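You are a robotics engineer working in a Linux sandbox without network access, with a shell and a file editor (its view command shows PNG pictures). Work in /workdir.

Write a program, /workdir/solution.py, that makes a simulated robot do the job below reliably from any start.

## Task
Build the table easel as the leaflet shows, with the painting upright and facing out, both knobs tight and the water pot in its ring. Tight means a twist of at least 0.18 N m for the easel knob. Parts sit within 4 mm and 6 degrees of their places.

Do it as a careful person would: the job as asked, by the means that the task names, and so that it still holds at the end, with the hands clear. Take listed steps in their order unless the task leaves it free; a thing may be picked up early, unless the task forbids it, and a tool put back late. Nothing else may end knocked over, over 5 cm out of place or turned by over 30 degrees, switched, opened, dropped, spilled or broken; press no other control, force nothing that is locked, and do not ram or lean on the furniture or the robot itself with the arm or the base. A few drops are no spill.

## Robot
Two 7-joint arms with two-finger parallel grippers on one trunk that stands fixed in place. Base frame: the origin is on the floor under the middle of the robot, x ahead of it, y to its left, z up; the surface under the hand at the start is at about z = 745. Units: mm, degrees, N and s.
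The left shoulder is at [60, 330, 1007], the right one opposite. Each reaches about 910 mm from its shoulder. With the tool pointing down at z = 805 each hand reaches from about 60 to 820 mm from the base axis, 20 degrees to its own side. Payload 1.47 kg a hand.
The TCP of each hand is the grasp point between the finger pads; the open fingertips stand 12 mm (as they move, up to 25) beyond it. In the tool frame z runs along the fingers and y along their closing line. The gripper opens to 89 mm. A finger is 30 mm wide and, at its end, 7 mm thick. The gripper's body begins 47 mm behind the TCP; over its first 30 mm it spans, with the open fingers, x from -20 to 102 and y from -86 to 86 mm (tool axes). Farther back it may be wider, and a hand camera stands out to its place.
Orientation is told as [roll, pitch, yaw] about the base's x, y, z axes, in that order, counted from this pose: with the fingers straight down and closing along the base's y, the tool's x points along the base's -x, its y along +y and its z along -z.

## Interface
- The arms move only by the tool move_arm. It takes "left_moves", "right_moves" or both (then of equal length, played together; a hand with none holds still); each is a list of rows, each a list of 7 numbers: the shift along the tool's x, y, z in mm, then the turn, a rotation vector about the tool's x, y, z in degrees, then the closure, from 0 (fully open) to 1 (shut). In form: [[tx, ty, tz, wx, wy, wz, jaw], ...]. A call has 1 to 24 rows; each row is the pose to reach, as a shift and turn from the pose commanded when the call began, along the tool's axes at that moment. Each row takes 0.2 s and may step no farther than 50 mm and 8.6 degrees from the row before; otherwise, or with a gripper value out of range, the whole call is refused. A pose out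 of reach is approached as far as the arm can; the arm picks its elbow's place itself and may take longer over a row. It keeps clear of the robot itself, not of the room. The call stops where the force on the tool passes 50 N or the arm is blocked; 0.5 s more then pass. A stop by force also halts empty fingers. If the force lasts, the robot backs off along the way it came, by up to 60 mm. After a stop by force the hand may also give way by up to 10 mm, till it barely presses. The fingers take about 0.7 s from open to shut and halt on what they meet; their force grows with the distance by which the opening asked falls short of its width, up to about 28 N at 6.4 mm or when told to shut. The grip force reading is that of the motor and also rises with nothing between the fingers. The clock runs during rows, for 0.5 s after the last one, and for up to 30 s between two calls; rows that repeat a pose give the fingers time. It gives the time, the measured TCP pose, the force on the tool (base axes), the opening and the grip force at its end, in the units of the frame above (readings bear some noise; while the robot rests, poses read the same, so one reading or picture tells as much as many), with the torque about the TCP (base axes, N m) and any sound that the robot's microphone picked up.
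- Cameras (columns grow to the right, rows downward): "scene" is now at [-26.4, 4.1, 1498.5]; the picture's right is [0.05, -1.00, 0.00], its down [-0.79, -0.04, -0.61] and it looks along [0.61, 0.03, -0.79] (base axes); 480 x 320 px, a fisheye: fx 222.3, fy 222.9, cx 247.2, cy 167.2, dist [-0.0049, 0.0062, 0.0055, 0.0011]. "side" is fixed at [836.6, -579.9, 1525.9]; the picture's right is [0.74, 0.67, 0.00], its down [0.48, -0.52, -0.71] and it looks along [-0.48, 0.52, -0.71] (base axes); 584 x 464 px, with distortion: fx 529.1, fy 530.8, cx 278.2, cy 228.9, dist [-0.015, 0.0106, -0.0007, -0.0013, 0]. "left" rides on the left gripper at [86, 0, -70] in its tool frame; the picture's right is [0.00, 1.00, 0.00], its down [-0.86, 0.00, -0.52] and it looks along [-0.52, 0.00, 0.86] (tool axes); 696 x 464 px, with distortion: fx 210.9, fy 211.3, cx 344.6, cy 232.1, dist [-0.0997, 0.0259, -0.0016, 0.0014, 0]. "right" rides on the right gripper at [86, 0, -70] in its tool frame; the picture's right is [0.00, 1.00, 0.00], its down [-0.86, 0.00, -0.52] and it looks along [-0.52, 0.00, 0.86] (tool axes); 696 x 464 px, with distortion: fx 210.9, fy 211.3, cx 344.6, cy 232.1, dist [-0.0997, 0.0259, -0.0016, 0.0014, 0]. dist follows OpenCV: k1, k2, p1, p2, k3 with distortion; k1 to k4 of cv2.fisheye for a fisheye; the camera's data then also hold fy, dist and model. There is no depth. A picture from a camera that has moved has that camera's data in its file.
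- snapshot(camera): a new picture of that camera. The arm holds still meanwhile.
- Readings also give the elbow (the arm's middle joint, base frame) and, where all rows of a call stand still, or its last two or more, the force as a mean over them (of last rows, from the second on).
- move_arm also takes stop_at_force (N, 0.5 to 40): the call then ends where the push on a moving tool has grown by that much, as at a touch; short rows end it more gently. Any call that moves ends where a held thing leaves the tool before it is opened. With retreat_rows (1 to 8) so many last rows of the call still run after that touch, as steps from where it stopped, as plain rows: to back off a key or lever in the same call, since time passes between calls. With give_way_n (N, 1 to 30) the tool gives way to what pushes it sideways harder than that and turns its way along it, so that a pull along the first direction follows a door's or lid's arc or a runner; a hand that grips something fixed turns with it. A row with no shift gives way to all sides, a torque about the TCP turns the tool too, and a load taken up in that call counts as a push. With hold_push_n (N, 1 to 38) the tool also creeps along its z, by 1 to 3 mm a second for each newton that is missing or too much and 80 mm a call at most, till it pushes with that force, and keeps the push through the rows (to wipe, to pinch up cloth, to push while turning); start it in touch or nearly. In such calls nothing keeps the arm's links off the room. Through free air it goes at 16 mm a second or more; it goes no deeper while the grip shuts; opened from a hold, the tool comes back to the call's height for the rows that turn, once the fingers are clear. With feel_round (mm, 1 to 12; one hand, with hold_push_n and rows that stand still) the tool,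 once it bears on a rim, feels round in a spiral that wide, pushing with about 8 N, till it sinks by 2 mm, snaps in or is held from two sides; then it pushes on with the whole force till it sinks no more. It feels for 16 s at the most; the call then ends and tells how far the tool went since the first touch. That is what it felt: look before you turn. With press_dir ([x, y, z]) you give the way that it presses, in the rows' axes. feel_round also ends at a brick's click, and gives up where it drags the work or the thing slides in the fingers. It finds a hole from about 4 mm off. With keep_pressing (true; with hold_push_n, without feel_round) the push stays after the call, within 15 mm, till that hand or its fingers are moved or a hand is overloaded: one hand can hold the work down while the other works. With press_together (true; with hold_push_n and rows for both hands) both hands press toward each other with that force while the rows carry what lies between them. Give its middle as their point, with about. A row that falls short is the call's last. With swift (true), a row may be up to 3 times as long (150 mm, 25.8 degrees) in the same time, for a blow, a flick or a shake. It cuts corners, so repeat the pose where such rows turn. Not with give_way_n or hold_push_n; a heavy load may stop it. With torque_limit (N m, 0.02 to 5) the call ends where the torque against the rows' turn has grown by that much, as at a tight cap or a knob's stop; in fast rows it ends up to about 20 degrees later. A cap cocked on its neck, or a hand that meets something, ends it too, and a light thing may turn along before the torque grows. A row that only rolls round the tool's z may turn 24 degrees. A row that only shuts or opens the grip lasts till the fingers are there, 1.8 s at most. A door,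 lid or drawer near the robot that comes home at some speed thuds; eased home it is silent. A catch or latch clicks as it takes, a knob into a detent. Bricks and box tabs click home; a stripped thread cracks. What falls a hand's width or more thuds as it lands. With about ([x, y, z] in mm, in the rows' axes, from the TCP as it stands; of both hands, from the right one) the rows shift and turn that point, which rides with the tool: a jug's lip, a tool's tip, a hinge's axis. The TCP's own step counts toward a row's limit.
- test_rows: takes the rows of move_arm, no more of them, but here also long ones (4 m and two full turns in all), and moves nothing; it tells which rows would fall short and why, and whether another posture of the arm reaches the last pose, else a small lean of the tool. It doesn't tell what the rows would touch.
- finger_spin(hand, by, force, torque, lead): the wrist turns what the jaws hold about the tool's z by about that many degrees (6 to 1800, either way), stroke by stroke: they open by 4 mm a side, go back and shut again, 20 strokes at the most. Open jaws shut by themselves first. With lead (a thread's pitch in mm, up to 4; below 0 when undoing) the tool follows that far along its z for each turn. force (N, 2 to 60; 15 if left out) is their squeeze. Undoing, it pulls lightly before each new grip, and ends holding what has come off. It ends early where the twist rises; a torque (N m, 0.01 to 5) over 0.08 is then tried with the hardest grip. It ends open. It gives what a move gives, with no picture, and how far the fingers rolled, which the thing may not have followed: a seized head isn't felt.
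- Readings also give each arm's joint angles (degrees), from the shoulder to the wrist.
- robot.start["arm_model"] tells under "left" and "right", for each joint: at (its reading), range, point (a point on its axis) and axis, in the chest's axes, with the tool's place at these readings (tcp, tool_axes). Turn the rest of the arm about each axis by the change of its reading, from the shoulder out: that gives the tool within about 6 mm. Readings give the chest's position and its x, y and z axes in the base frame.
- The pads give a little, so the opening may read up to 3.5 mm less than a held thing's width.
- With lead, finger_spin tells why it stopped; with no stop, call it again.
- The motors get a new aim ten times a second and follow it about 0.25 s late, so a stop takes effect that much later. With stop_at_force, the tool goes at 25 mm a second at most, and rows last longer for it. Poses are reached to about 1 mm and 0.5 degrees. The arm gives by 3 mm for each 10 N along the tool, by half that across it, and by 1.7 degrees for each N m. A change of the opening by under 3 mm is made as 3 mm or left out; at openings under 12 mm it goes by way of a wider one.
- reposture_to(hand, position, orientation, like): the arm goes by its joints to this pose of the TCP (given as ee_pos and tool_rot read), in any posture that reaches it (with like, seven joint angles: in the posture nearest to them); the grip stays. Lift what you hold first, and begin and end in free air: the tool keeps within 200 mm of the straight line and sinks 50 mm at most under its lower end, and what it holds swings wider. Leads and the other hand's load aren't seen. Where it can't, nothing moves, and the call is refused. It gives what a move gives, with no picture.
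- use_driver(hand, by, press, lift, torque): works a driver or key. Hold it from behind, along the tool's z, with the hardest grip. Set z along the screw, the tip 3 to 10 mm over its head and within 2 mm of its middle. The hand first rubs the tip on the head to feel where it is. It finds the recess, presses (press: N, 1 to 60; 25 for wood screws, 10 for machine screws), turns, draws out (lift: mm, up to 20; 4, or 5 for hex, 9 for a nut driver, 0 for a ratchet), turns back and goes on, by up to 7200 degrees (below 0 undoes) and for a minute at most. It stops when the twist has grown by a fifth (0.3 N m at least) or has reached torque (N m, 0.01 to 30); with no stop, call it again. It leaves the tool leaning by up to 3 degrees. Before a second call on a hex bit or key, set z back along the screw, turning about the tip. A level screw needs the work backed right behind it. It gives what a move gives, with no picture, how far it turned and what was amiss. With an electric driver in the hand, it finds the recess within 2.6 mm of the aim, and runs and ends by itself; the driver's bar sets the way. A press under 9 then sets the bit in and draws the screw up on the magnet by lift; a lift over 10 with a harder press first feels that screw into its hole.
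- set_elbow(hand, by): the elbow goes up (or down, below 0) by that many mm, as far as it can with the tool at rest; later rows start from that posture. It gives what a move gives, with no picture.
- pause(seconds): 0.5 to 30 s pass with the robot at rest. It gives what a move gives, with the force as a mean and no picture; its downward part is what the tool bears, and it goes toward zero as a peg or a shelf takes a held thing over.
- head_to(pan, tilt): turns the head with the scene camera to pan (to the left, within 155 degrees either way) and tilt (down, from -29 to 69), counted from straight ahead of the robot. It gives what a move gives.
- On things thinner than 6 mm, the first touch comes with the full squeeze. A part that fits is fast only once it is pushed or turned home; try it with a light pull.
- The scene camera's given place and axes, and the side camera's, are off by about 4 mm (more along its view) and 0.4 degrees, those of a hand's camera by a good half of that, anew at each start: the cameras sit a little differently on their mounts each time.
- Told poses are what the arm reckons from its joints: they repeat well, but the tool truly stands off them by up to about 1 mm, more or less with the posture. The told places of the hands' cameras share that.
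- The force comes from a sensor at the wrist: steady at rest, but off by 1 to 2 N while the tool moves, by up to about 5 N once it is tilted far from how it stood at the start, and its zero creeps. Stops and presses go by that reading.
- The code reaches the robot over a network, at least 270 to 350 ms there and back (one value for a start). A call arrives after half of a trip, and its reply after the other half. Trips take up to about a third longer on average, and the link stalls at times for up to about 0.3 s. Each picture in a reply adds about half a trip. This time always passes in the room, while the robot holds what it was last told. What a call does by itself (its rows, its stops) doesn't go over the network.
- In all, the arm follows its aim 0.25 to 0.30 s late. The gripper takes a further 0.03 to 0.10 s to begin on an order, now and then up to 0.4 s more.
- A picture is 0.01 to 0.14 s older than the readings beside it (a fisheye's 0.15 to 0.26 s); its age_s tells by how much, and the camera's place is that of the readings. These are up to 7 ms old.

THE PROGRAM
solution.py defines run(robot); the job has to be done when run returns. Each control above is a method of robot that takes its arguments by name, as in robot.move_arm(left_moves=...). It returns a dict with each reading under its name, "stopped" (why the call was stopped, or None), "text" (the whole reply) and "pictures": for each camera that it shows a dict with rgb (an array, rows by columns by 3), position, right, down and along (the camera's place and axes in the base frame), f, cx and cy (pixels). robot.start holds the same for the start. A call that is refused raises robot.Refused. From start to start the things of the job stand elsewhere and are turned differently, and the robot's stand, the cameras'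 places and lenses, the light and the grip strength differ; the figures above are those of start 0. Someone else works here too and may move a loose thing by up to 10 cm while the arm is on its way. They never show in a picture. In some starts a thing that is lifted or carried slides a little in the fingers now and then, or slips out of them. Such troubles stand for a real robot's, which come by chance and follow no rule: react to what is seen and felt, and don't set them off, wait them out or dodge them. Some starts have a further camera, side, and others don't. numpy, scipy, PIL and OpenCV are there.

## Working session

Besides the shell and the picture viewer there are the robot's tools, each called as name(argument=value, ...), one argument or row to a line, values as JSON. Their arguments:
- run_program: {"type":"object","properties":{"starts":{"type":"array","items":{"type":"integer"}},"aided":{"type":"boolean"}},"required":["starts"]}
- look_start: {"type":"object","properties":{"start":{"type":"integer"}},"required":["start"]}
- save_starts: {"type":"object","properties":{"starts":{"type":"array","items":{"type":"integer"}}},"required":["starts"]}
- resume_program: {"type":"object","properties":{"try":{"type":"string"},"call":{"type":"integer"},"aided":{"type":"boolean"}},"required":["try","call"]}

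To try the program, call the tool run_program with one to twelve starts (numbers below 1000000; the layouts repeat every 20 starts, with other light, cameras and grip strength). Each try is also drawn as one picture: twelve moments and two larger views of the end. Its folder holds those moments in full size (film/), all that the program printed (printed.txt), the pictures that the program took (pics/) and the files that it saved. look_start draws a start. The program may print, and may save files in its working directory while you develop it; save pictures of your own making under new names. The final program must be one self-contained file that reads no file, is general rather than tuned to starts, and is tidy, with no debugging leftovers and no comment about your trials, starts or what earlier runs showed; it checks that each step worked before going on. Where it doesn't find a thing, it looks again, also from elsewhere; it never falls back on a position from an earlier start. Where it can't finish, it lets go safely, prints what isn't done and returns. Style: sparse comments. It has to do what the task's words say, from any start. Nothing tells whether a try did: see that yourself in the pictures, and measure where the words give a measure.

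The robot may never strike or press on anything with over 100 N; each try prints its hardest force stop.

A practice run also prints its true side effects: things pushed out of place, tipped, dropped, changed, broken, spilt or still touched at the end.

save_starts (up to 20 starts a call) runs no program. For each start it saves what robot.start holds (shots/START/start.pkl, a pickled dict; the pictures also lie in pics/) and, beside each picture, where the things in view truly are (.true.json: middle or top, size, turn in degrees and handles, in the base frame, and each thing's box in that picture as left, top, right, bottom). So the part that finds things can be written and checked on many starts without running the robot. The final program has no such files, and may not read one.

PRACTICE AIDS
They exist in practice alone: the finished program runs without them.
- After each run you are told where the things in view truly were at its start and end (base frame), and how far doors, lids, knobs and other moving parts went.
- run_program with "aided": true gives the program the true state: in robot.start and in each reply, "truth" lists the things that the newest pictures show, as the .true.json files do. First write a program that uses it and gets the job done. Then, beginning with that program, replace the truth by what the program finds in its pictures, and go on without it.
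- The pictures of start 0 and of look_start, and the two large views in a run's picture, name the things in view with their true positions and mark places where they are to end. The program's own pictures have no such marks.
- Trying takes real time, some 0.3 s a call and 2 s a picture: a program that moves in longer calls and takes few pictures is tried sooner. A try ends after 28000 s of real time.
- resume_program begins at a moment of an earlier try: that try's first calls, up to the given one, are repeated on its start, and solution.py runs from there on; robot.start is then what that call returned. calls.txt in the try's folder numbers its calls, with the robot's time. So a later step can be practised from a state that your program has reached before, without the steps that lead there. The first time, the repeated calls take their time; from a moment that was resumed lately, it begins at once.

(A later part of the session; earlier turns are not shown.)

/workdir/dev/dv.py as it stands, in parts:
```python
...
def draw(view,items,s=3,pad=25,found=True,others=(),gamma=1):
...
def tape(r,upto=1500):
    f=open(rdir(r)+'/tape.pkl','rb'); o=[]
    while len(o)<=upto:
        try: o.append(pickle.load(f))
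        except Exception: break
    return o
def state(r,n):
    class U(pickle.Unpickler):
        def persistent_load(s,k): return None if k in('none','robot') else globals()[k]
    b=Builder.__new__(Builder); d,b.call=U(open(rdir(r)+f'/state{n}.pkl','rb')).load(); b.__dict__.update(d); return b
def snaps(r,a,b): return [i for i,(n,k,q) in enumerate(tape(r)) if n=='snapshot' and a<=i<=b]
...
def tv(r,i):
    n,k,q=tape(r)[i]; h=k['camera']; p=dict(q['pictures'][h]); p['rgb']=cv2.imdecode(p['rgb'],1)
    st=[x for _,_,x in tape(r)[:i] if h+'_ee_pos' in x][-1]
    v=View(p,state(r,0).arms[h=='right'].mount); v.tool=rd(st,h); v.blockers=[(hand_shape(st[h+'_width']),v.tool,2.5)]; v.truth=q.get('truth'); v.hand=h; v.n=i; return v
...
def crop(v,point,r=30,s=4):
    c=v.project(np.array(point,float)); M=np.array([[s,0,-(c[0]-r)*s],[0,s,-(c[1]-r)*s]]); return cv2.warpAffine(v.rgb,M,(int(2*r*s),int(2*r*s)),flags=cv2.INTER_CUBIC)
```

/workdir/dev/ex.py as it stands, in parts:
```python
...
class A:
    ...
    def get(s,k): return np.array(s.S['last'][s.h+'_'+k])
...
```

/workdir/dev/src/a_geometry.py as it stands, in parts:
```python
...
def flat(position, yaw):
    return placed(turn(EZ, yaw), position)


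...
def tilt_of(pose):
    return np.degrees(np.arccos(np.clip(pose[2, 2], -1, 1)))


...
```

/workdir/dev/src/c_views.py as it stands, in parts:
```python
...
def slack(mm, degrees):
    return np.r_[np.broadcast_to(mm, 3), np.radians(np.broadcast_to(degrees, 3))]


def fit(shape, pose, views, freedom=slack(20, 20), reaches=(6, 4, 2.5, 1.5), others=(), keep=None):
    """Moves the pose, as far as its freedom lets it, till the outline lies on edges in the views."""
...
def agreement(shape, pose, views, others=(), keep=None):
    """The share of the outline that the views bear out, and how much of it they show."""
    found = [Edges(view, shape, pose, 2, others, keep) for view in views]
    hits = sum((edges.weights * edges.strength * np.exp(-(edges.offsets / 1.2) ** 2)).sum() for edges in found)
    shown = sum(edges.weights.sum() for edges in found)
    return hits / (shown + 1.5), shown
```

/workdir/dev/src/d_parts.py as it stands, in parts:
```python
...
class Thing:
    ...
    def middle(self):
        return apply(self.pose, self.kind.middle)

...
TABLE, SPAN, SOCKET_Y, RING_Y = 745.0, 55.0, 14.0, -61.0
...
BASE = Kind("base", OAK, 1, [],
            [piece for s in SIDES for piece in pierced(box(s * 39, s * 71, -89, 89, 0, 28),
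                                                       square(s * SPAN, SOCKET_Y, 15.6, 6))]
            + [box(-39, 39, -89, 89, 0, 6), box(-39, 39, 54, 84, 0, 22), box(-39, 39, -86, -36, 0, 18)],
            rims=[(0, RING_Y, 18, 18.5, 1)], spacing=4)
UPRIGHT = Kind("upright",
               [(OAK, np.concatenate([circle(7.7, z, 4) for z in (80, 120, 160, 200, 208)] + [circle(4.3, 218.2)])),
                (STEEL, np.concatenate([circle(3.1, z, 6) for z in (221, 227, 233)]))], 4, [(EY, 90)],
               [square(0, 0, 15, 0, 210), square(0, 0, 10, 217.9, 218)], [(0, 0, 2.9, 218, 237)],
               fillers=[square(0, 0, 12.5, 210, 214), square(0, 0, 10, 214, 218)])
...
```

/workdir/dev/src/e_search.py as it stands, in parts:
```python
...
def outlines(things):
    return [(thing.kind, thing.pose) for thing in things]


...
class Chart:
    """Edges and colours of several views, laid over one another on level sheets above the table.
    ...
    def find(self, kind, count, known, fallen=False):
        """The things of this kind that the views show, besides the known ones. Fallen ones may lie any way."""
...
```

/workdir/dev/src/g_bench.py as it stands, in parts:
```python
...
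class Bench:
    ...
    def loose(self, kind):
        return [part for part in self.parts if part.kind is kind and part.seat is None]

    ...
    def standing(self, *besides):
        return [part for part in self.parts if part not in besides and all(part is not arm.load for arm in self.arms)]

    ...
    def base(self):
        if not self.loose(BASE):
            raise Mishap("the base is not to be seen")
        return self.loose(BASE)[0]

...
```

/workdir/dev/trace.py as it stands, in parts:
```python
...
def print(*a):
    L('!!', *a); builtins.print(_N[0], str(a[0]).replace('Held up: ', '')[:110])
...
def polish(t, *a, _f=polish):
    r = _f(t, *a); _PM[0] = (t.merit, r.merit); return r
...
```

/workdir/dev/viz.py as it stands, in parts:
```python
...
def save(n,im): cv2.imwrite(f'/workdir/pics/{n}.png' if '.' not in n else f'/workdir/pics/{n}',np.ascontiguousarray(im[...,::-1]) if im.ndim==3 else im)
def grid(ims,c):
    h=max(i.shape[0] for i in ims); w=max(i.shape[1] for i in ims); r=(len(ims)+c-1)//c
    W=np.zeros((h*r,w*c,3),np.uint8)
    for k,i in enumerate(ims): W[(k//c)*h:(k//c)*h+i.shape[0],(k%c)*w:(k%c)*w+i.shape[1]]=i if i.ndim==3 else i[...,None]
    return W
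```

View /workdir/runs/020_start48/film.png

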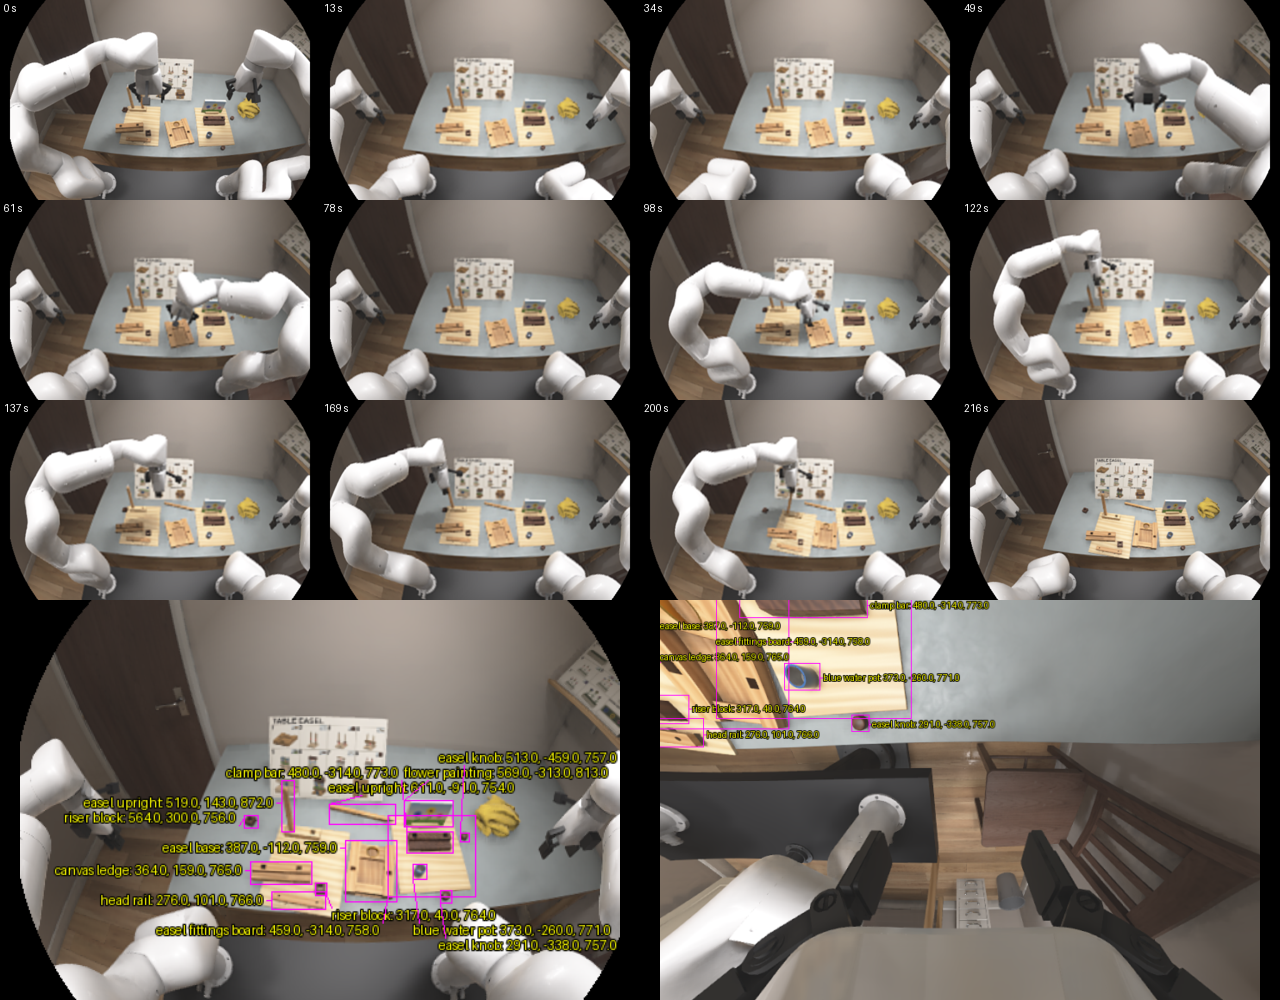

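```bash
cd /workdir; ./lg 20_46 55 68 M; echo; ./lg 20_49 55 88 | cut -c1-150; echo; ./lg 20_52 55 125 m | cut -c1-150
```

```text
56 l 4 [563 227 1002.2] [0.2 0.3 86.7] w 15.3 
57 l 3 [537.9 144.4 1002.1] [0.2 0.2 88.1] w 15.3 
57 DROP upright [537.6 144.2 915.4]
58 l 4 [538 143.7 1002.1] [0.1 0 88.1] w 20.1 
59 l 1 [538 143.7 1002.1] [0.1 0 88.1] w 0 
59 !! Held up: the upright slipped out of the fingers.
59 PLAN 0 left g0 [0 0.1 0 88.1] True
60 l 2 [487.4 145.8 1035.9] [0.1 0 88.1] w 0 
62 l 4 [588.8 171.7 1037.4] [0.1 0.1 88.1] w 0 
63 LOCATE [-198 90.5 -85.5] upright [339.8 234.3 786] y-178.5 t91.3 m0.40 TRUE d[-196.2 -35.7 3] y-144 t90
63 PLAN 5.4 left g4 [-25.9 17.6 0 91.1] True
64 l 10 [289.7 233.6 950.3] [-0.1 0.1 90.8] w 0 
66 l 4 [389.7 266.1 950.9] [0.2 0.2 90.8] w 0 
67 LOCATE [196.7 34.9 -3.7] upright [536.5 269.2 782.3] y34.3 t89.6 m0.76 TRUE d[0.5 -0.8 -0.7] y-144 t90
67 PLAN 116.3 left g1 [-64.6 -0.6 0 -90.2] False
67 !! Held up: no hand can get at the upright.
67 PLAN 116.3 left g1 [-64.6 -0.6 0 -90.2] False
68 l 24 [582.4 268.4 1005.3] [-0.2 0 -128.2] w 0 

55 l 1 [574.3 320 958.1] [0 -0.2 91.6] w 14.8 
57 l 4 [574 320 1003.3] [0 -0.2 91.6] w 14.8 
58 l 7 [516.7 108.1 1001.3] [-0.1 -0.3 87] w 14.8 
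58 DROP upright [516.9 108.9 915.1]
59 l 4 [516.6 108.2 1001.7] [-0.1 -0.3 87] w 19.9 
60 l 1 [516.6 108.2 1001.8] [-0.1 -0.3 87] w 0 
60 !! Held up: the upright slipped out of the fingers.
60 PLAN 0 left g0 [0.3 -0.1 0 87] True
61 l 2 [466.8 111.1 1035.9] [0 0 86.9] w 0 
63 l 4 [568.8 136.1 1036.6] [0.2 0 86.9] w 0 
64 LOCATE [-1.3 -71.1 -83.4] upright [515.5 37.9 788.2] y56.6 t79.1 m0.44 TRUE d[-9.5 59.9 11.2] y-95 t100
64 PLAN 4.5 left g4 [2.3 -9.5 0 97.7] True
65 l 6 [465.2 31.1 952.8] [-0.1 -0.3 97.4] w 0 
67 l 4 [561.5 74.2 953.1] [-0.1 -0.1 97.6] w 0 
68 LOCATE [0.9 -11 -0.6] upright [516.4 26.9 787.6] y85.8 t79.8 m0.52 TRUE d[-8.6 48.9 10.6] y-95 t100
68 PLAN 4.4 left g4 [-14.3 -4.6 0 98.6] True
69 l 4 [503.9 79.4 881.2] [-2.6 14.9 98.3] w 34.8 
71 l 1 [505.2 76.2 871] [-2.5 14.8 98.3] w 34.8 
72 l 12 {5} [509.3 62.5 817.8] [-2.6 14.8 98.3] w 34.8 
73 l 1 [509.2 62.7 818] [-2.6 14.8 98.3] w 15.2 
75 l 4 [508.7 63.4 863.1] [-2.6 14.8 98.3] w 15.2 
76 l 24 [497.5 47.1 957] [41.3 -35.3 -150] w 14.8 
77 l 7 [494.1 41.5 957.1] [-0.5 -65 -94.2] w 0 stopped in row 7 (left hand): the held thing left the tool; the commanded pose is now the measured one
77 !! Held up: the upright slipped out of the fingers.
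77 PLAN 0 left g0 [0 0.2 0 85.3] True
78 l 24 [457.4 27.9 1036.8] [15.9 11.3 141.2] w 0 
79 l 9 [442.3 22.5 1036.1] [-0.1 0.1 85.1] w 0 
81 l 4 [544.3 43.9 1036.9] [0 0.2 85.3] w 0 
82 LOCATE [16.1 -77.8 -111.2] upright [508.1 -59.7 760.4] y124.7 t90.6 m0.42 TRUE d[-0.9 0.3 0.4] y-6 t90
82 PLAN 117.1 right g4 [-1.4 10.6 0 -163.1] False
83 l 18 [248.3 529.8 1060.7] [0 0.2 -179.7] w 0 
84 r 16 [522.5 -107 924.5] [0.3 -0.3 -163] w 88.7 
86 r 4 [464.3 -20.3 925.4] [-0.2 0 -163.1] w 88.7 
87 LOCATE [0.4 0 0.3] upright [508.6 -59.8 760.7] y-25 t89.8 m0.60 TRUE d[-0.4 0.2 0.7] y-6 t90
87 PLAN 117.1 right g4 [-3 9.4 0 -163.1] False
87 !! Held up: no hand can get at the upright.
87 PLAN 117.1 right g4 [-3 9.4 0 -163.1] False
88 r 4 [522.5 -107.9 925.3] [-0.3 -0.1 -163.1] w 88.7 

58 DROP upright [616.3 288.3 916]
60 !! Held up: the upright slipped out of the fingers.
60 PLAN 0 left g0 [-0.1 -0.2 0 90.8] True
64 LOCATE [-215.2 33 -88.4] upright [400.9 321.9 783.1] y-179.2 t90.5 m0.39 TRUE d[-224.1 -68.1 -88.9] y-90 t0
64 PLAN 5.4 left g4 [-41.4 20.4 0 98.7] True
68 LOCATE [0 0 0] upright [400.9 321.9 783.1] y-179.2 t90.5 m0.00 TRUE d[-224.1 -68.1 -88.9] y-90 t0
68 !! Held up: the upright is no longer where it was.
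68 PLAN 0 left g0 [-0.6 -0.1 0 154] True
72 LOCATE [1.9 0.1 -2.3] upright [625.2 389.5 871.8] y90.6 t0.1 m0.49 TRUE d[0.2 -0.5 -0.2] y-90 t0
72 PLAN 0 left g0 [0.1 -0.1 0 90.6] True
76 l 11 {5} [624.6 388.9 958.5] [-0.3 -0.1 90.8] w 41.1 
81 HELD 0.43/0.70 TRUE d[0.6 -0.8 2.1] y-79 t0
81 BASE True [0.2 0.6 -0][0 0 0.1] 0.83 244 TRUE d[0.7 -1.6 0.6] y-78 t0
83 l 10 {2} [510.5 31.5 978.6] [-6.5 6.3 101] w 15 TOUCH
85 l 4 {3} [534.3 15.6 972.7] [-0.1 -0.1 101.8] w 15 
86 l 17 {4.0} [534.2 15.3 958.8] [-0.3 0 101.8] w 15 TOUCH
91 BASE True [0.1 0 -0][0 0 0.1] 0.81 482 TRUE d[0.8 -1.6 0.6] y-78 t0
91 ACCEPT? [-0.2 -0.4 0.1] t0.3 merits 0.56 0.56 TRUE d[0.2 -1.5 0.2] y-78 t0
91 DONE upright [534.6 15.4 870.1] y-78.3 t0 m0.49 TRUE d[0.6 -1.6 0.1] y-78 t0
91 === STEP 1 upright [-55 14 6] cpu 43
101 l set_ 0 {'hand': 'left', 'by': 300} [251.1 530 1060] [0.1 -0.1 -179.9] w 88.7 
109 STOCK upright [664 146.7 750.6] y-24.4 t89.9 m0.64 TRUE d[1 -2.3 -1.4] y102 t90
109 PLAN 6.1 left g4 [23.3 -9 0 -109.1] True
114 LOCATE [-1.1 0.5 3.6] upright [663 147.2 754.2] y-12.1 t90.1 m0.65 TRUE d[0 -1.8 2.2] y102 t90
114 PLAN 4.8 left g4 [9.3 -3.9 0 -109.4] True
118 l 11 {5} [650.7 114.4 774.2] [0.2 10.3 -109.5] w 34.7 
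123 HELD SLID [-6.5 -0.3 0.1][-0.1 1.7 -0] 0.80/0.87 TRUE d[-0.3 -0.1 0.6] y102 t2
123 BASE True [-0.5 0.8 0][0 0 -0.5] 0.81 80 TRUE d[1.4 -1 0.7] y-78 t0
125 l 10 {2} [526.5 134.2 924.7] [-19.5 -71 -59.8] w 15 
```

```bash
cd /workdir; ./lg 20_52 305 314 M; echo; ./lg 20_54 312 332 m; echo; ./lg 20_57 262 294 m; cd dev; cat > t.py <<'E'
from dv import *
ims=[]
for r,a,b,pt in (('20_46',60,67,[536,270,783]),('20_49',78,87,[509,-60,760]),('20_52',309,313,[492,-193,767]),('20_54',316,326,[550,-112,771]),('20_57',266,270,[388,61,756]),('20_48',58,62,[560,0,754])):
    v=tv(r,snaps(r,a,b)[-1]); ims.append(crop(v,pt,115,2)); tape.cache_clear()
save('ov',grid(ims,3))
E
python3 t.py
```

```text
306 r 4 [544.5 -283.5 836.5] [-6.2 4.6 -65.1] w 25.8 
307 r 4 [532.9 -184.2 910.8] [-4.7 2.8 -65.5] w 25.8 
307 DROP clamp bar [518.2 -189.8 884.9]
308 r 4 [532.9 -183.9 910.7] [-4.6 2.8 -65.5] w 30.3 
309 r 1 [532.9 -183.9 910.7] [-4.6 2.8 -65.5] w 0 
309 !! Held up: the clamp bar slipped out of the fingers.
309 PLAN 113 right g0 [0.6 5.3 0 -65.4] False
310 r 2 [564.6 -168.9 936.8] [-0.2 0 -65.4] w 0 
312 r 4 [485.4 -237.7 937.2] [0 0.1 -65.5] w 0 
313 LOCATE [-25 -4.5 -5.5] clamp bar [493.2 -194 766.8] y-77.6 t8.3 m0.77 TRUE d[1.2 -1 -0.2] y-77 t8
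313 PLAN 113 right g0 [-1.8 8.1 0 -77.6] False
313 !! Held up: no hand can get at the clamp bar.
313 PLAN 113 right g0 [-1.8 8.1 0 -77.6] False
314 r 4 [542.5 -183 930.9] [0.1 -0.1 -77.7] w 0 

314 DROP clamp bar [468.7 -133.9 901]
316 !! Held up: the clamp bar slipped out of the fingers.
316 PLAN 0 right g0 [0 0.4 0 -94.6] True
320 LOCATE [91.7 22.8 -6.5] clamp bar [560.5 -111.1 763.8] y75.1 t4.8 m0.52 TRUE d[1.5 -1.1 -7.2] y-105 t178
320 PLAN 0.6 right g0 [-2.6 -3.9 0 75.2] True
325 LOCATE [-2.9 0.8 -2.4] clamp bar [557.6 -110.3 761.4] y75.3 t5.4 m0.50 TRUE d[-1.4 -0.3 -9.6] y-105 t178
325 PLAN 0.2 right g0 [0.1 5.4 0 75.2] True
329 r 11 {5} [548.7 -106.1 806.9] [4.4 1.2 75.6] w 45.9 TOUCH
331 !! Held up: the fingers missed the clamp bar.
331 PLAN 1.1 right g0 [0 4.7 0 -104.8] True

264 DROP head rail [414.5 64.3 975.7]
266 !! Held up: the head rail slipped out of the fingers.
266 PLAN 113 left g0 [-0.2 0.9 0 83.9] False
270 LOCATE [-26.3 -2.8 -1.6] head rail [388.2 61.8 757] y72.7 t3.8 m0.61 TRUE d[0.2 0.8 1] y-107 t175
270 PLAN 113 left g0 [3.6 -1.3 0 72.7] False
270 !! Held up: no hand can get at the head rail.
270 PLAN 113 left g0 [3.6 -1.3 0 72.7] False
274 LOCATE [-0.5 0.1 1] head rail [387.7 61.8 758] y72.7 t10.6 m0.70 TRUE d[-0.3 0.8 2] y-107 t175
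274 PLAN 113.1 left g0 [6.5 8.3 0 73] False
274 !! Held up: no hand can get at the head rail.
274 PLAN 113.1 left g0 [6.5 8.3 0 73] False
278 LOCATE [-0.2 -0.1 0.1] head rail [387.6 61.7 758.1] y72.7 t10.1 m0.71 TRUE d[-0.4 0.7 2.1] y-107 t175
278 PLAN 113.1 left g0 [6.4 7.8 0 73] False
278 !! Held up: no hand can get at the head rail.
278 PLAN 113.1 left g0 [6.4 7.8 0 73] False
282 LOCATE [-0.2 0.1 -0] head rail [387.4 61.8 758] y72.7 t11.3 m0.69 TRUE d[-0.6 0.8 2] y-107 t175
282 PLAN 113.1 left g0 [6.6 9.2 0 73.1] False
282 !! Held up: no hand can get at the head rail.
282 PLAN 113.1 left g0 [6.6 9.2 0 73.1] False
286 LOCATE [1.1 -0.4 -1.1] head rail [388.5 61.4 756.9] y72.7 t10 m0.59 TRUE d[0.5 0.4 0.9] y-107 t175
286 PLAN 15.1 left g3 [24.8 -17 0 74.5] True
290 l 12 {5} [383.5 54.6 786.9] [-6 -28.4 75.1] w 34.8 TOUCH
292 !! Held up: the fingers missed the head rail.
292 PLAN 113.4 left g0 [2.1 -6.1 0 72.5] False
```

View /workdir/pics/ov.png

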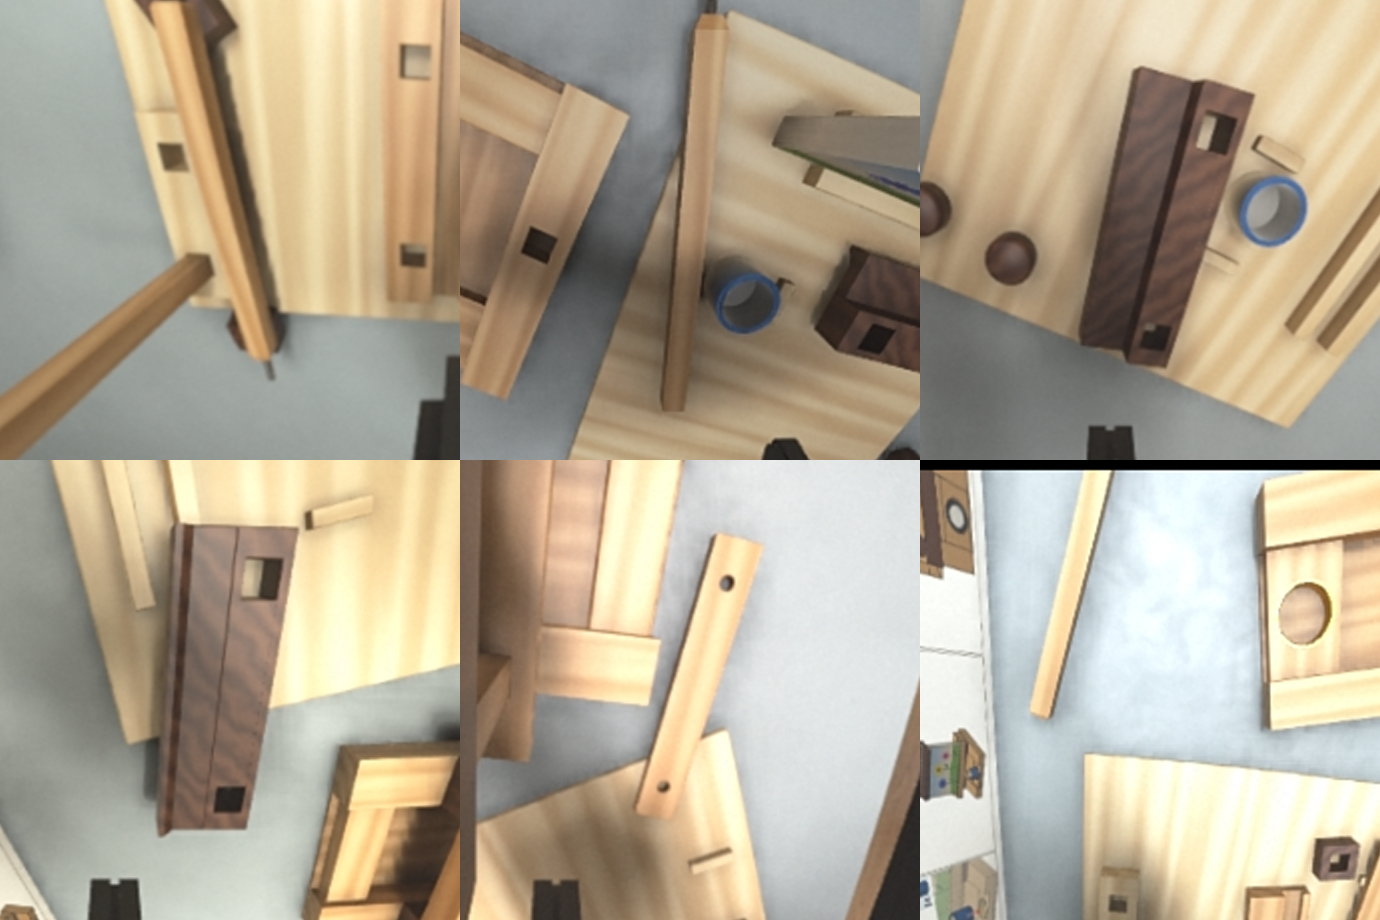

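```bash
cd /workdir
./lg 20_54 58 122 m | cut -c1-140; echo; ./lg 20_52 125 135 mf | cut -c1-140;  ./lg 20_52 140 192 M | grep -E "BASE|DROP|base"; grep -h -E "DROP|slipped" runs/020_start{41,44,52,54,57}/log.txt | cut -c1-60
```

```text
60 HELD 0.21/0.65 TRUE d[-4.2 -8.5 22.6] y-101 t6
60 BASE True [-0.1 0.4 0][0 0 0] 0.84 245 TRUE d[-0.5 -0.3 0.6] y-101 t0
62 l 15 {2} [399.1 -2.1 997.9] [-6.6 6.5 78.1] w 14.8 TOUCH
64 l 4 {3} [412.2 -23.4 993.1] [0.8 -0.6 78.5] w 14.8 
65 l 17 {4.0} [412.6 -24.2 974.3] [0.8 -0.5 78.5] w 14.8 TOUCH
70 BASE True [0.1 0 0.1][0 0 -0] 0.78 485 TRUE d[-0.6 -0.4 0.6] y-101 t0
70 !! Held up: the upright is not seen on its seat.
70 PLAN 0 right g0 [-0.2 -0.5 0 -55] True
72 l set_ 0 {'hand': 'left', 'by': 300} [251.7 529.2 1060.5] [-0.3 -0.2 179.8] w 88.8 
76 LOCATE [-16.5 -48.1 -90.5] upright [397.5 -70.5 772] y123.4 t81.4 m0.38 TRUE d[2.5 17.5 -1] y79 t98
76 PLAN 4.8 left g4 [-14.9 10.4 0 81.8] True
81 LOCATE [1.7 9.3 6.8] upright [399.2 -61.2 778.8] y82.5 t81.6 m0.39 TRUE d[4.2 26.8 5.8] y79 t98
81 ACCEPT? [38.2 -6.5 -91.3] t81.7 merits 0.15 0.09 TRUE d[4.2 26.8 5.8] y79 t98
81 PLAN 4.6 left g1 [-55.5 11.3 0 79.2] True
85 l 12 {5} [416.7 26.4 795.7] [0.6 56.8 79.6] w 41.7 
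91 HELD SLID [5.2 4 -12.3][1.1 -0.4 -0.4] 0.71/0.66 TRUE d[-0.5 -0.5 15.2] y-101 t177
91 BASE True [-0.1 -0.1 0][0 0 0.1] 0.86 207 TRUE d[-0.6 -0.3 0.7] y-101 t0
93 l 10 {2} [431.2 -44.6 1007.4] [-8.5 -17.6 -98.2] w 14.8 TOUCH
95 l 4 {3} [414.8 -19.9 1010.1] [-2.3 -24.3 -100.5] w 14.8 TOUCH
98 l 10 {2} [429 -42 1006.7] [-8.7 -17.4 -98.1] w 14.8 TOUCH
100 l 4 {3} [414.5 -20.2 1010] [-2.3 -24.3 -100.4] w 14.8 TOUCH
103 l 10 {2} [429.2 -43.4 1006.3] [-8.8 -17.4 -98.1] w 14.8 TOUCH
105 l 4 {3} [414.3 -20.3 1009.8] [-2.1 -24.3 -100.5] w 14.8 TOUCH
107 !! Held up: the upright does not go into its socket.
109 HELD SLID [-4.1 -3.4 3.8][-0.8 0.8 0.4] 0.77/0.66 TRUE d[0.3 -2.5 18.3] y-102 t177
109 BASE True [-0.2 -0.8 0][0 0 -0.5] 0.87 206 TRUE d[-0.3 0.1 0.7] y-102 t0
111 l 10 {2} [431 -45.8 1006.7] [-7.6 -19.1 -99.3] w 14.8 TOUCH
113 l 4 {3} [414.7 -18.9 1001.1] [-0.2 -25.2 -101.6] w 14.8 
114 l 17 {4.0} [414.7 -19.3 987.6] [-0.2 -25.1 -101.7] w 14.8 TOUCH
119 BASE True [0.4 -0.1 0][0 0 0.1] 0.87 375 TRUE d[-0.6 -0.3 0.7] y-102 t0
119 !! Held up: the upright is not seen on its seat.
119 PLAN 0 right g0 [2.7 2 0 -51.8] True
121 l set_ 0 {'hand': 'left', 'by': 300} [250.9 530.3 1060.4] [-0.1 -0.1 179.9] w 88.8 

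125 l 10 {2} [526.5 134.2 924.7] [-19.5 -71 -59.8] F [-0.3 -0.2 0.3] Mz 0.09 w 15 
127 l 4 {3} [509.2 145.3 916.5] [-0.8 -78.5 -78] F [-0.2 -1 0.3] Mz 0.09 w 15 
128 l 17 {4.0} [509.3 145.2 906.9] [-0.9 -78.4 -77.9] F [0 -0.7 1] Mz 0.05 w 15 TOUCH
133 BASE True [1.2 0 0][0 0 -0.9] 0.72 28 TRUE d[0.7 -1.2 0.7] y-79 t0
133 ACCEPT? [-1.6 -0.4 -0.4] t0.3 merits 0.54 0.57 TRUE d[0.8 0 -0.2] y101 t0
133 DONE upright [534.4 14.3 870.2] y-79.6 t0 m0.49 TRUE d[0.4 -1.7 0.2] y-79 t0 upright [514.5 122.5 870.2] y-79.6 t0 m0.65 TRUE d[1.5 -1.5
133 === STEP 2 riser [55 14 28] cpu 51
133 PLAN 4.2 left g0 [-0.5 0 0 91.6] True
191 LOCATE [18.9 -9.5 2.4] base [529.6 56.3 762] y-66.5 t2.1 m0.55 TRUE d[1.6 -0.7 0] y-66 t2
191 BASE False [13.3 16.8 2.4][-0.6 -2 13.1] 0.83 590 TRUE d[1.6 -0.7 0] y-66 t2
191 !! Held up: the base hasd.
[471 894s] DROP water pot [ 341.9 -151.8  815. ]
[473 898s] !! Held up: the water pot slipped out of the fing
[363 691s] DROP knob [ 422.4 -261.7 1022.7]
[365 694s] !! Held up: the knob slipped out of the fingers.
[506 971s] DROP water pot [ 411.7 -148.7  815.6]
[508 974s] !! Held up: the water pot slipped out of the fing
[58 132s] DROP upright [616.3 288.3 916. ]
[60 135s] !! Held up: the upright slipped out of the fingers
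[146 324s] !! Held up: the riser slipped out of the fingers.
[245 519s] DROP ledge [472.  320.7 994.3]
[247 522s] !! Held up: the ledge slipped out of the fingers.
[307 630s] DROP clamp bar [ 518.2 -189.8  884.9]
[309 633s] !! Held up: the clamp bar slipped out of the fing
[56 132s] DROP upright [461.4  63.8 914.9]
[188 417s] DROP riser [ 527.9  198.4 1022.4]
[190 420s] !! Held up: the riser slipped out of the fingers.
[252 521s] DROP ledge [438.6 269.8 872.1]
[254 524s] !! Held up: the ledge slipped out of the fingers.
[314 637s] DROP clamp bar [ 468.7 -133.9  901. ]
[316 641s] !! Held up: the clamp bar slipped out of the fing
[129 255s] DROP riser [ 446.9  102.1 1002.2]
[131 259s] !! Held up: the riser slipped out of the fingers.
[173 336s] DROP ledge [ 433.9  199.8 1023.9]
[175 340s] !! Held up: the ledge slipped out of the fingers.
[264 502s] DROP head rail [414.5  64.3 975.7]
[266 505s] !! Held up: the head rail slipped out of the fing
```

```bash
cd /workdir/dev; cat > t.py <<'E'
from dv import *
r='20_52'; last=None
for i in snaps(r,130,192):
    t=[u for u in tape(r)[i][2].get('truth',[]) if u['name'].endswith('base')]
    if t and t[0]['centre']!=last: last=t[0]['centre']; print(i,last,t[0]['yaw'])
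E
python3 t.py; cd ..; ./lg 20_52 133 192 f | cut -c1-130; cat runs/016*/log.txt runs/020*/log.txt | grep HELD | grep -v SLID | awk '{split($4,a,"/"); printf "%.2f %s\n", a[1]/a[2], $0}' | sort | head -14 | cut -c1-90
```

```text
131 [510.0, 67.0, 759.0] -79.0
172 [528.0, 57.0, 762.0] -66.0
133 BASE True [1.2 0 0][0 0 -0.9] 0.72 28 TRUE d[0.7 -1.2 0.7] y-79 t0
133 ACCEPT? [-1.6 -0.4 -0.4] t0.3 merits 0.54 0.57 TRUE d[0.8 0 -0.2] y101 t0
133 DONE upright [534.4 14.3 870.2] y-79.6 t0 m0.49 TRUE d[0.4 -1.7 0.2] y-79 t0 upright [514.5 122.5 870.2] y-79.6 t0 m0.65 TRUE 
133 === STEP 2 riser [55 14 28] cpu 51
133 PLAN 4.2 left g0 [-0.5 0 0 91.6] True
134 l 24 [527.4 210.2 980.7] [12.2 15.5 140.5] F [-0.3 -0.2 -0.1] Mz 0.02 w 88.7 
135 l 10 [569.2 239.6 928.2] [0.1 -0.1 91.5] F [-0.4 -0.4 0.1] Mz 0.01 w 88.7 
137 l 4 [667.9 273.3 928.1] [0.1 0 91.6] F [-0.2 -0.3 0] Mz 0 w 88.7 
138 LOCATE [-1.5 -1.2 0.1] riser [617.2 240.6 763.7] y0.1 t0.7 m0.79 TRUE d[0.2 -0.4 -0.3] y1 t0
138 PLAN 4.2 left g0 [-0.1 -0.7 0 90.1] True
139 l 4 [615.7 240.4 847.1] [-0.7 -0.1 90.1] F [-0.2 -0.1 -0.3] Mz 0 w 51.7 
141 l 1 [616.5 240.3 837.5] [-0.6 -0.1 90.1] F [-0.2 -0.2 -0.3] Mz 0 w 51.7 
142 l 12 {5} [616.6 239.8 782.3] [-0.6 -0.1 90.1] F [-0.3 -0.2 -0.1] Mz 0 w 51.7 
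143 l 1 [616.4 240.1 782.4] [-0.6 -0.1 90.1] F [-0.3 -0.1 -0.1] Mz 0 w 32 
145 l 4 [617.1 240 827.9] [-0.6 -0.1 90.1] F [-0.4 0 -0.3] Mz 0 w 32 
146 l 8 [616.5 240.3 950.7] [-0.7 -0.1 90.1] F [-0.3 0.1 -0.2] Mz 0 w 0 stopped in row 5 (left hand): the held thing left the tool
146 !! Held up: the riser slipped out of the fingers.
146 PLAN 4.2 left g0 [0.1 -0.7 0 90.1] True
147 l 2 [566.8 240.1 929.8] [0 -0.1 90.2] F [-0.4 0 -0.2] Mz 0 w 0 
149 l 4 [667.3 271 929.6] [0 0 90.2] F [-0.5 -0.1 0] Mz 0 w 0 
150 LOCATE [13.1 25.2 4.8] riser [629.8 266.1 769] y44.7 t90.2 m0.71 TRUE d[0.8 -0.9 0] y-88 t90
150 PLAN 5.2 left g1.6 [13.2 7.9 0 128] False
151 l 8 [641.1 247 849.9] [-1.8 -15.1 128.1] F [-0.4 0 -0.4] Mz -0.01 w 43.2 
153 l 1 [641.6 248.5 841.1] [-0.8 -16.2 129.8] F [-0.3 0 -0.1] Mz -0.01 w 43.2 
154 l 11 {5} [632.9 261.1 788.7] [-0.9 -16.1 129.8] F [0.4 -0.3 0] Mz -0.01 w 43.2 
155 l 1 [632.8 261.1 788.6] [-0.9 -16.1 129.8] F [-0.1 -0.2 -0.1] Mz 0 w 32 
157 l 4 [632.5 260.6 833.3] [-0.9 -16.2 129.8] F [-0.2 -0.1 -0.6] Mz -0.01 w 32 
158 l 24 [453.8 -158.8 1007.3] [0 -14.9 -150.1] F [-0.1 0.2 -0.6] Mz 0.01 w 32 
159 l 6 [454.7 -159.5 818.1] [0.1 -14.9 -150.2] F [-0.3 0.2 -0.5] Mz 0.01 w 32 
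160 HELD SLID [-5.2 0.6 -0.8][-0.3 3.2 -0.3] 0.69/0.64 TRUE d[-0.2 -1.1 0.7] y24 t86
161 l 1 [455.7 -158.1 804.1] [-0.4 -18.1 -149.6] F [-0.6 -0.4 -0.3] Mz -0.01 w 32 
162 l 13 {2.5} [456.3 -157.6 792.5] [-0.3 -18.3 -149.6] F [-0.5 -0.2 0.2] Mz 0.01 w 32 TOUCH
163 l 1 [456.3 -157.6 792.5] [-0.3 -18.3 -149.6] F [-0.5 -0.2 -0.3] Mz 0.01 w 38.8 
164 l 5 [458.9 -167.9 804.7] [2.1 -31.5 -151.8] F [-0.2 0 -0.1] Mz 0.01 w 38.8 
165 l 1 [459.1 -167.9 804.8] [2.3 -31.5 -151.9] F [-0.4 -0.2 -0.1] Mz 0.01 w 32 
166 l 16 [437.1 -160.5 778.4] [-0.8 58.4 -149.9] F [-2.3 3.1 20] Mz 0.07 w 32 
167 l 1 [437.3 -160.5 778.5] [-0.8 58.5 -149.9] F [-0.3 -0.1 0.2] Mz -0.01 w 45.9 
168 l 3 [405.9 -176.2 806] [-3.5 57.5 -152.2] F [-0.1 -0.3 0.3] Mz 0.03 w 45.9 
168 PLAN 4.2 right g0 [0 0 0 -150] True
169 l 22 [250.1 531.4 1057.8] [0.2 -0.1 180] F [0.1 0 -0.1] Mz 0 w 45.9 
170 l set_ 0 {'hand': 'left', 'by': 300} [251.1 530.9 1058.1] [0.1 -0.2 180] F [0 -0.5 0] Mz -0.01 w 45.9 
171 r 12 [474.4 -205.8 929] [0 0.3 -150.1] F [0.1 0.4 -0.1] Mz -0.01 w 88.7 
173 r 4 [398.5 -132.7 928.9] [-0.1 -0.1 -150] F [0.1 0.1 0] Mz -0.02 w 88.7 
174 LOCATE [-3.1 4.6 -0.5] riser [446.5 -156.8 763.5] y-147.6 t0.6 m0.80 TRUE d[1.5 -0.8 -0.5] y32 t0
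174 PLAN 4.2 right g0 [-0.1 -0.6 0 -57.6] True
175 r 16 [446 -156.1 847.5] [0.3 -0.4 -57.3] F [0.2 0 0] Mz -0.01 w 52 
177 r 1 [446.5 -157.4 837.6] [0.2 0.3 -57.5] F [0 0.3 -0.1] Mz -0.01 w 52 
178 r 11 {5} [446.3 -156 782.4] [0.2 0.3 -57.4] F [0.1 0.2 0] Mz 0 w 52 
179 r 1 [446.4 -155.9 782.6] [0.2 0.3 -57.5] F [0.4 0 0.2] Mz 0 w 32 
181 r 4 [446.4 -156.8 827.8] [0.2 0.3 -57.5] F [0.1 0.3 -0.2] Mz 0 w 32 
182 r 10 [594.9 -14 1041.3] [-0.1 0.1 -79.5] F [0.1 0 -0.2] Mz -0.01 w 32 
183 HELD 0.66/0.72 TRUE d[1 -1.8 -0.6] y10 t0
184 r 4 [487.1 -34.2 1040.8] [0 0.1 -79.5] F [0.2 0.1 -0.2] Mz 0 w 32 
185 HELD 0.65/0.72 TRUE d[1.2 -1 -0.1] y10 t0
186 r 2 [534 15.8 1041.6] [0 0.1 -79.4] F [0 0.2 0.2] Mz -0.02 w 32 
187 HELD 0.59/0.72 TRUE d[1.1 -1 0.7] y11 t0
188 r 6 [559.8 74.5 924.7] [0 0.1 -79.5] F [0.2 0.2 -1] Mz -0.01 w 32 
189 HELD 0.63/0.72 TRUE d[0.9 -1.3 -0.2] y10 t0
190 r 7 [467 27.4 954.3] [0 0.1 -79.4] F [0.1 0.3 -0.4] Mz -0.01 w 32 
191 HELD 0.68/0.72 TRUE d[1.1 -1.4 0.4] y11 t0
191 LOCATE [18.9 -9.5 2.4] base [529.6 56.3 762] y-66.5 t2.1 m0.55 TRUE d[1.6 -0.7 0] y-66 t2
191 BASE False [13.3 16.8 2.4][-0.6 -2 13.1] 0.83 590 TRUE d[1.6 -0.7 0] y-66 t2
191 !! Held up: the base hasd.
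192 r 24 [495.6 34.9 1036.9] [1.1 1.6 126.2] F [0.2 0 -0.6] Mz -0.02 w 32 
0.24 [239 419s] HELD  0.14/0.59 TRUE d[  0.1 -25.5  32.6] y-74.0 t16
0.25 [112 222s] HELD  0.15/0.59 TRUE d[ -2.4 -22.2  41.4] y-81.0 t12
0.25 [76 165s] HELD  0.15/0.59 TRUE d[ -3.5 -23.3  45.6] y-93.0 t12
0.27 [202 361s] HELD  0.16/0.59 TRUE d[ -1.4 -21.8  40.8] y-80.0 t13
0.27 [220 389s] HELD  0.16/0.59 TRUE d[ -2.8 -22.6  40.8] y-80.0 t13
0.29 [184 333s] HELD  0.17/0.59 TRUE d[ -2.1 -21.   40.8] y-80.0 t12
0.31 [130 248s] HELD  0.18/0.59 TRUE d[ -1.6 -20.5  42.4] y-80.0 t12
0.31 [166 305s] HELD  0.18/0.59 TRUE d[ -2.  -19.7  41.3] y-80.0 t11
0.31 [94 194s] HELD  0.18/0.59 TRUE d[ -1.8 -20.5  43.8] y-83.0 t11
0.32 [148 276s] HELD  0.19/0.59 TRUE d[ -2.4 -20.   42.1] y-80.0 t12
0.32 [60 137s] HELD  0.21/0.65 TRUE d[-4.2 -8.5 22.6] y-101.0 t6
0.60 [53 123s] HELD  0.36/0.60 TRUE d[-0.8  0.3  0.3] y-6.0 t1
0.61 [81 194s] HELD  0.43/0.70 TRUE d[ 0.6 -0.8  2.1] y-79.0 t0
0.72 [59 134s] HELD  0.55/0.76 TRUE d[0.2 0.2 0.9] y-102.0 t0
```

```bash
cd /workdir/dev; cat > t.py <<'E'
from dv import *
r='20_52'; b=state(r,2)
new=flat([528,57,747.5],-66)
for i in snaps(r,130,175):
    v=tv(r,i); print(i,['%.2f %d'%agreement(BASE,fit(BASE,p,[v],slack(2,2)),[v]) for p in (b.base.pose,new)],[(u['centre'],u['tilt']) for u in v.truth if u['name'].endswith('upright')])
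for i in (134,157,158,159,166,168,169,170):
    q=tape(r)[i][2]; print(i,q['left_ee_pos'],q['left_elbow'],q['left_joint angles'],q.get('sound'),q['t'])
print([k for k in tape(r)[158][2] if 'left' not in k and 'right' not in k])
for i in range(133,172):
    t=tape(r)[i][2].get('text','')
    if 'sound' in t or 'heard' in t: print(i,[l for l in t.split('\n') if 'sound' in l or 'heard' in l])
E
python3 t.py
```

```text
131 ['0.31 1', '0.08 38'] [([534.0, 16.0, 870.0], 0), ([513.0, 124.0, 870.0], 0)]
133 ['0.59 33', '0.15 46'] [([534.0, 16.0, 870.0], 0), ([513.0, 124.0, 870.0], 0)]
136 ['0.53 163', '0.21 147'] [([534.0, 16.0, 870.0], 0), ([513.0, 124.0, 870.0], 0)]
138 ['0.50 75', '0.23 90'] [([534.0, 16.0, 870.0], 0), ([513.0, 124.0, 870.0], 0)]
140 ['0.68 95', '0.11 79'] [([534.0, 16.0, 870.0], 0), ([513.0, 124.0, 870.0], 0)]
144 ['0.74 40', '0.10 46'] [([534.0, 16.0, 870.0], 0), ([513.0, 124.0, 870.0], 0)]
148 ['0.41 126', '0.19 141'] [([534.0, 16.0, 870.0], 0), ([513.0, 124.0, 870.0], 0)]
150 ['0.50 67', '0.20 87'] [([534.0, 16.0, 870.0], 0), ([513.0, 124.0, 870.0], 0)]
152 ['0.70 170', '0.10 145'] [([534.0, 16.0, 870.0], 0), ([513.0, 124.0, 870.0], 0)]
156 ['0.71 75', '0.21 35'] [([534.0, 16.0, 870.0], 0), ([513.0, 124.0, 870.0], 0)]
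160 ['0.78 34', '0.07 31'] [([534.0, 16.0, 870.0], 0), ([513.0, 124.0, 870.0], 0)]
172 ['0.11 188', '0.73 177'] [([563.0, 16.0, 874.0], 2), ([519.0, 117.0, 871.0], 2)]
174 ['0.10 147', '0.77 129'] [([563.0, 16.0, 874.0], 2), ([519.0, 117.0, 871.0], 2)]
134 [527.4, 210.2, 980.7] [98.0, 315.8, 1302.0] [-29.7, -3.2, 35.8, 120.4, 24.4, 58.4, -47.3] None 305.3
157 [632.5, 260.6, 833.3] [286.1, 330.0, 1200.2] [-4.8, 39.9, 21.5, 83.9, -25.0, 73.1, -26.3] None 343.4
158 [453.8, -158.8, 1007.3] [234.9, 198.0, 1208.1] [31.4, 38.1, 24.7, 60.4, -0.2, 86.4, 81.4] None 349.7
159 [454.7, -159.5, 818.1] [257.0, 190.2, 1180.9] [30.7, 44.8, 21.9, 80.9, -0.8, 59.9, 77.4] None 352.0
166 [437.1, -160.5, 778.4] [124.1, 67.1, 1131.1] [78.9, 55.5, -12.6, 79.6, -50.0, 70.6, 129.4] None 364.9
168 [405.9, -176.2, 806.0] [110.9, 68.8, 1140.9] [81.1, 53.3, -11.1, 78.0, -47.8, 75.6, 126.5] None 369.0
169 [250.1, 531.4, 1057.8] [-93.9, 573.0, 1083.1] [51.0, -82.9, -39.4, 129.5, -47.0, 121.0, 16.3] None 375.9
170 [251.1, 530.9, 1058.1] [-90.0, 280.8, 1259.0] [-23.4, -41.8, -15.8, 135.8, -10.5, 85.2, -34.4] None 378.1
['stopped', 'text', 't', 'chest position', 'chest axes', 'head pan, tilt', 'truth', 'pictures']
```

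```bash
cd /workdir/dev; cat > t12.py <<'E'
from dv import *
cases=[('20_49',0,(62,64)),('20_49',0,(66,68)),('20_49',0,(80,82)),('20_54',0,(74,76)),('20_54',0,(79,81)),('20_46',0,(61,63)),('20_46',0,(65,67)),('20_48',0,(60,62)),('20_52',0,(62,64))]
ims=[]
for r,n,ii in cases:
    b=state(r,n); vs=[tv(r,i) for i in ii]
    ups=[u for v in vs for u in v.truth if u['name'].endswith('upright') and u['tilt']>30]
    if not ups: print(r,ii,'not in view'); continue
    u=ups[-1]; c=np.array(u['centre'])
    lost=min(b.loose(UPRIGHT),key=lambda t:t.middle[1]); known=b.standing(lost)
    mid=np.mean([v.tool[:3,3] for v in vs],0); reach=270; t0=time.time()
    chart=Chart(vs,mid[:2]-reach,mid[:2]+reach,TABLE); chart.top[:]=1
    f=[polish(t,vs,outlines(known)) for t in chart.find(UPRIGHT,1,known,True)]
    print(r,ii,u['tilt'],[(t.middle-c,round(tilt_of(t.pose)),round(t.merit,2)) for t in f],'%.0fs'%(time.time()-t0))
    if f: ims.append(draw(vs[0],[(UPRIGHT,f[0].pose)],440,50))
    tape.cache_clear()
save('ov',grid(ims,3))
E
python3 t12.py
```

```text
20_49 (62, 64) 100 [(array([-1.5 , 11.55,  2.28]), 100, np.float64(0.53))] 12s
20_49 (66, 68) 100 [(array([-0.28,  0.81,  1.58]), 101, np.float64(0.52))] 7s
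20_49 (80, 82) 90 [(array([-0.46,  0.27,  2.63]), 92, np.float64(0.41))] 11s
20_54 (74, 76) 98 [(array([ 4.41, 26.18, -1.05]), 80, np.float64(0.37))] 10s
20_54 (79, 81) 98 [(array([11.31, 62.71, 11.51]), 82, np.float64(0.45))] 8s
20_46 (61, 63) 90 [(array([-196.54,  -34.87,    2.43]), 90, np.float64(0.4))] 8s
20_46 (65, 67) 90 [(array([ 0.49, -0.76, -0.67]), 90, np.float64(0.76))] 5s
20_48 (60, 62) 89 [(array([-200.58,  302.67,   22.71]), 87, np.float64(0.47))] 8s
20_52 (62, 64) 90 [(array([-201.17,  171.91,   20.99]), 89, np.float64(0.49))] 11s
```

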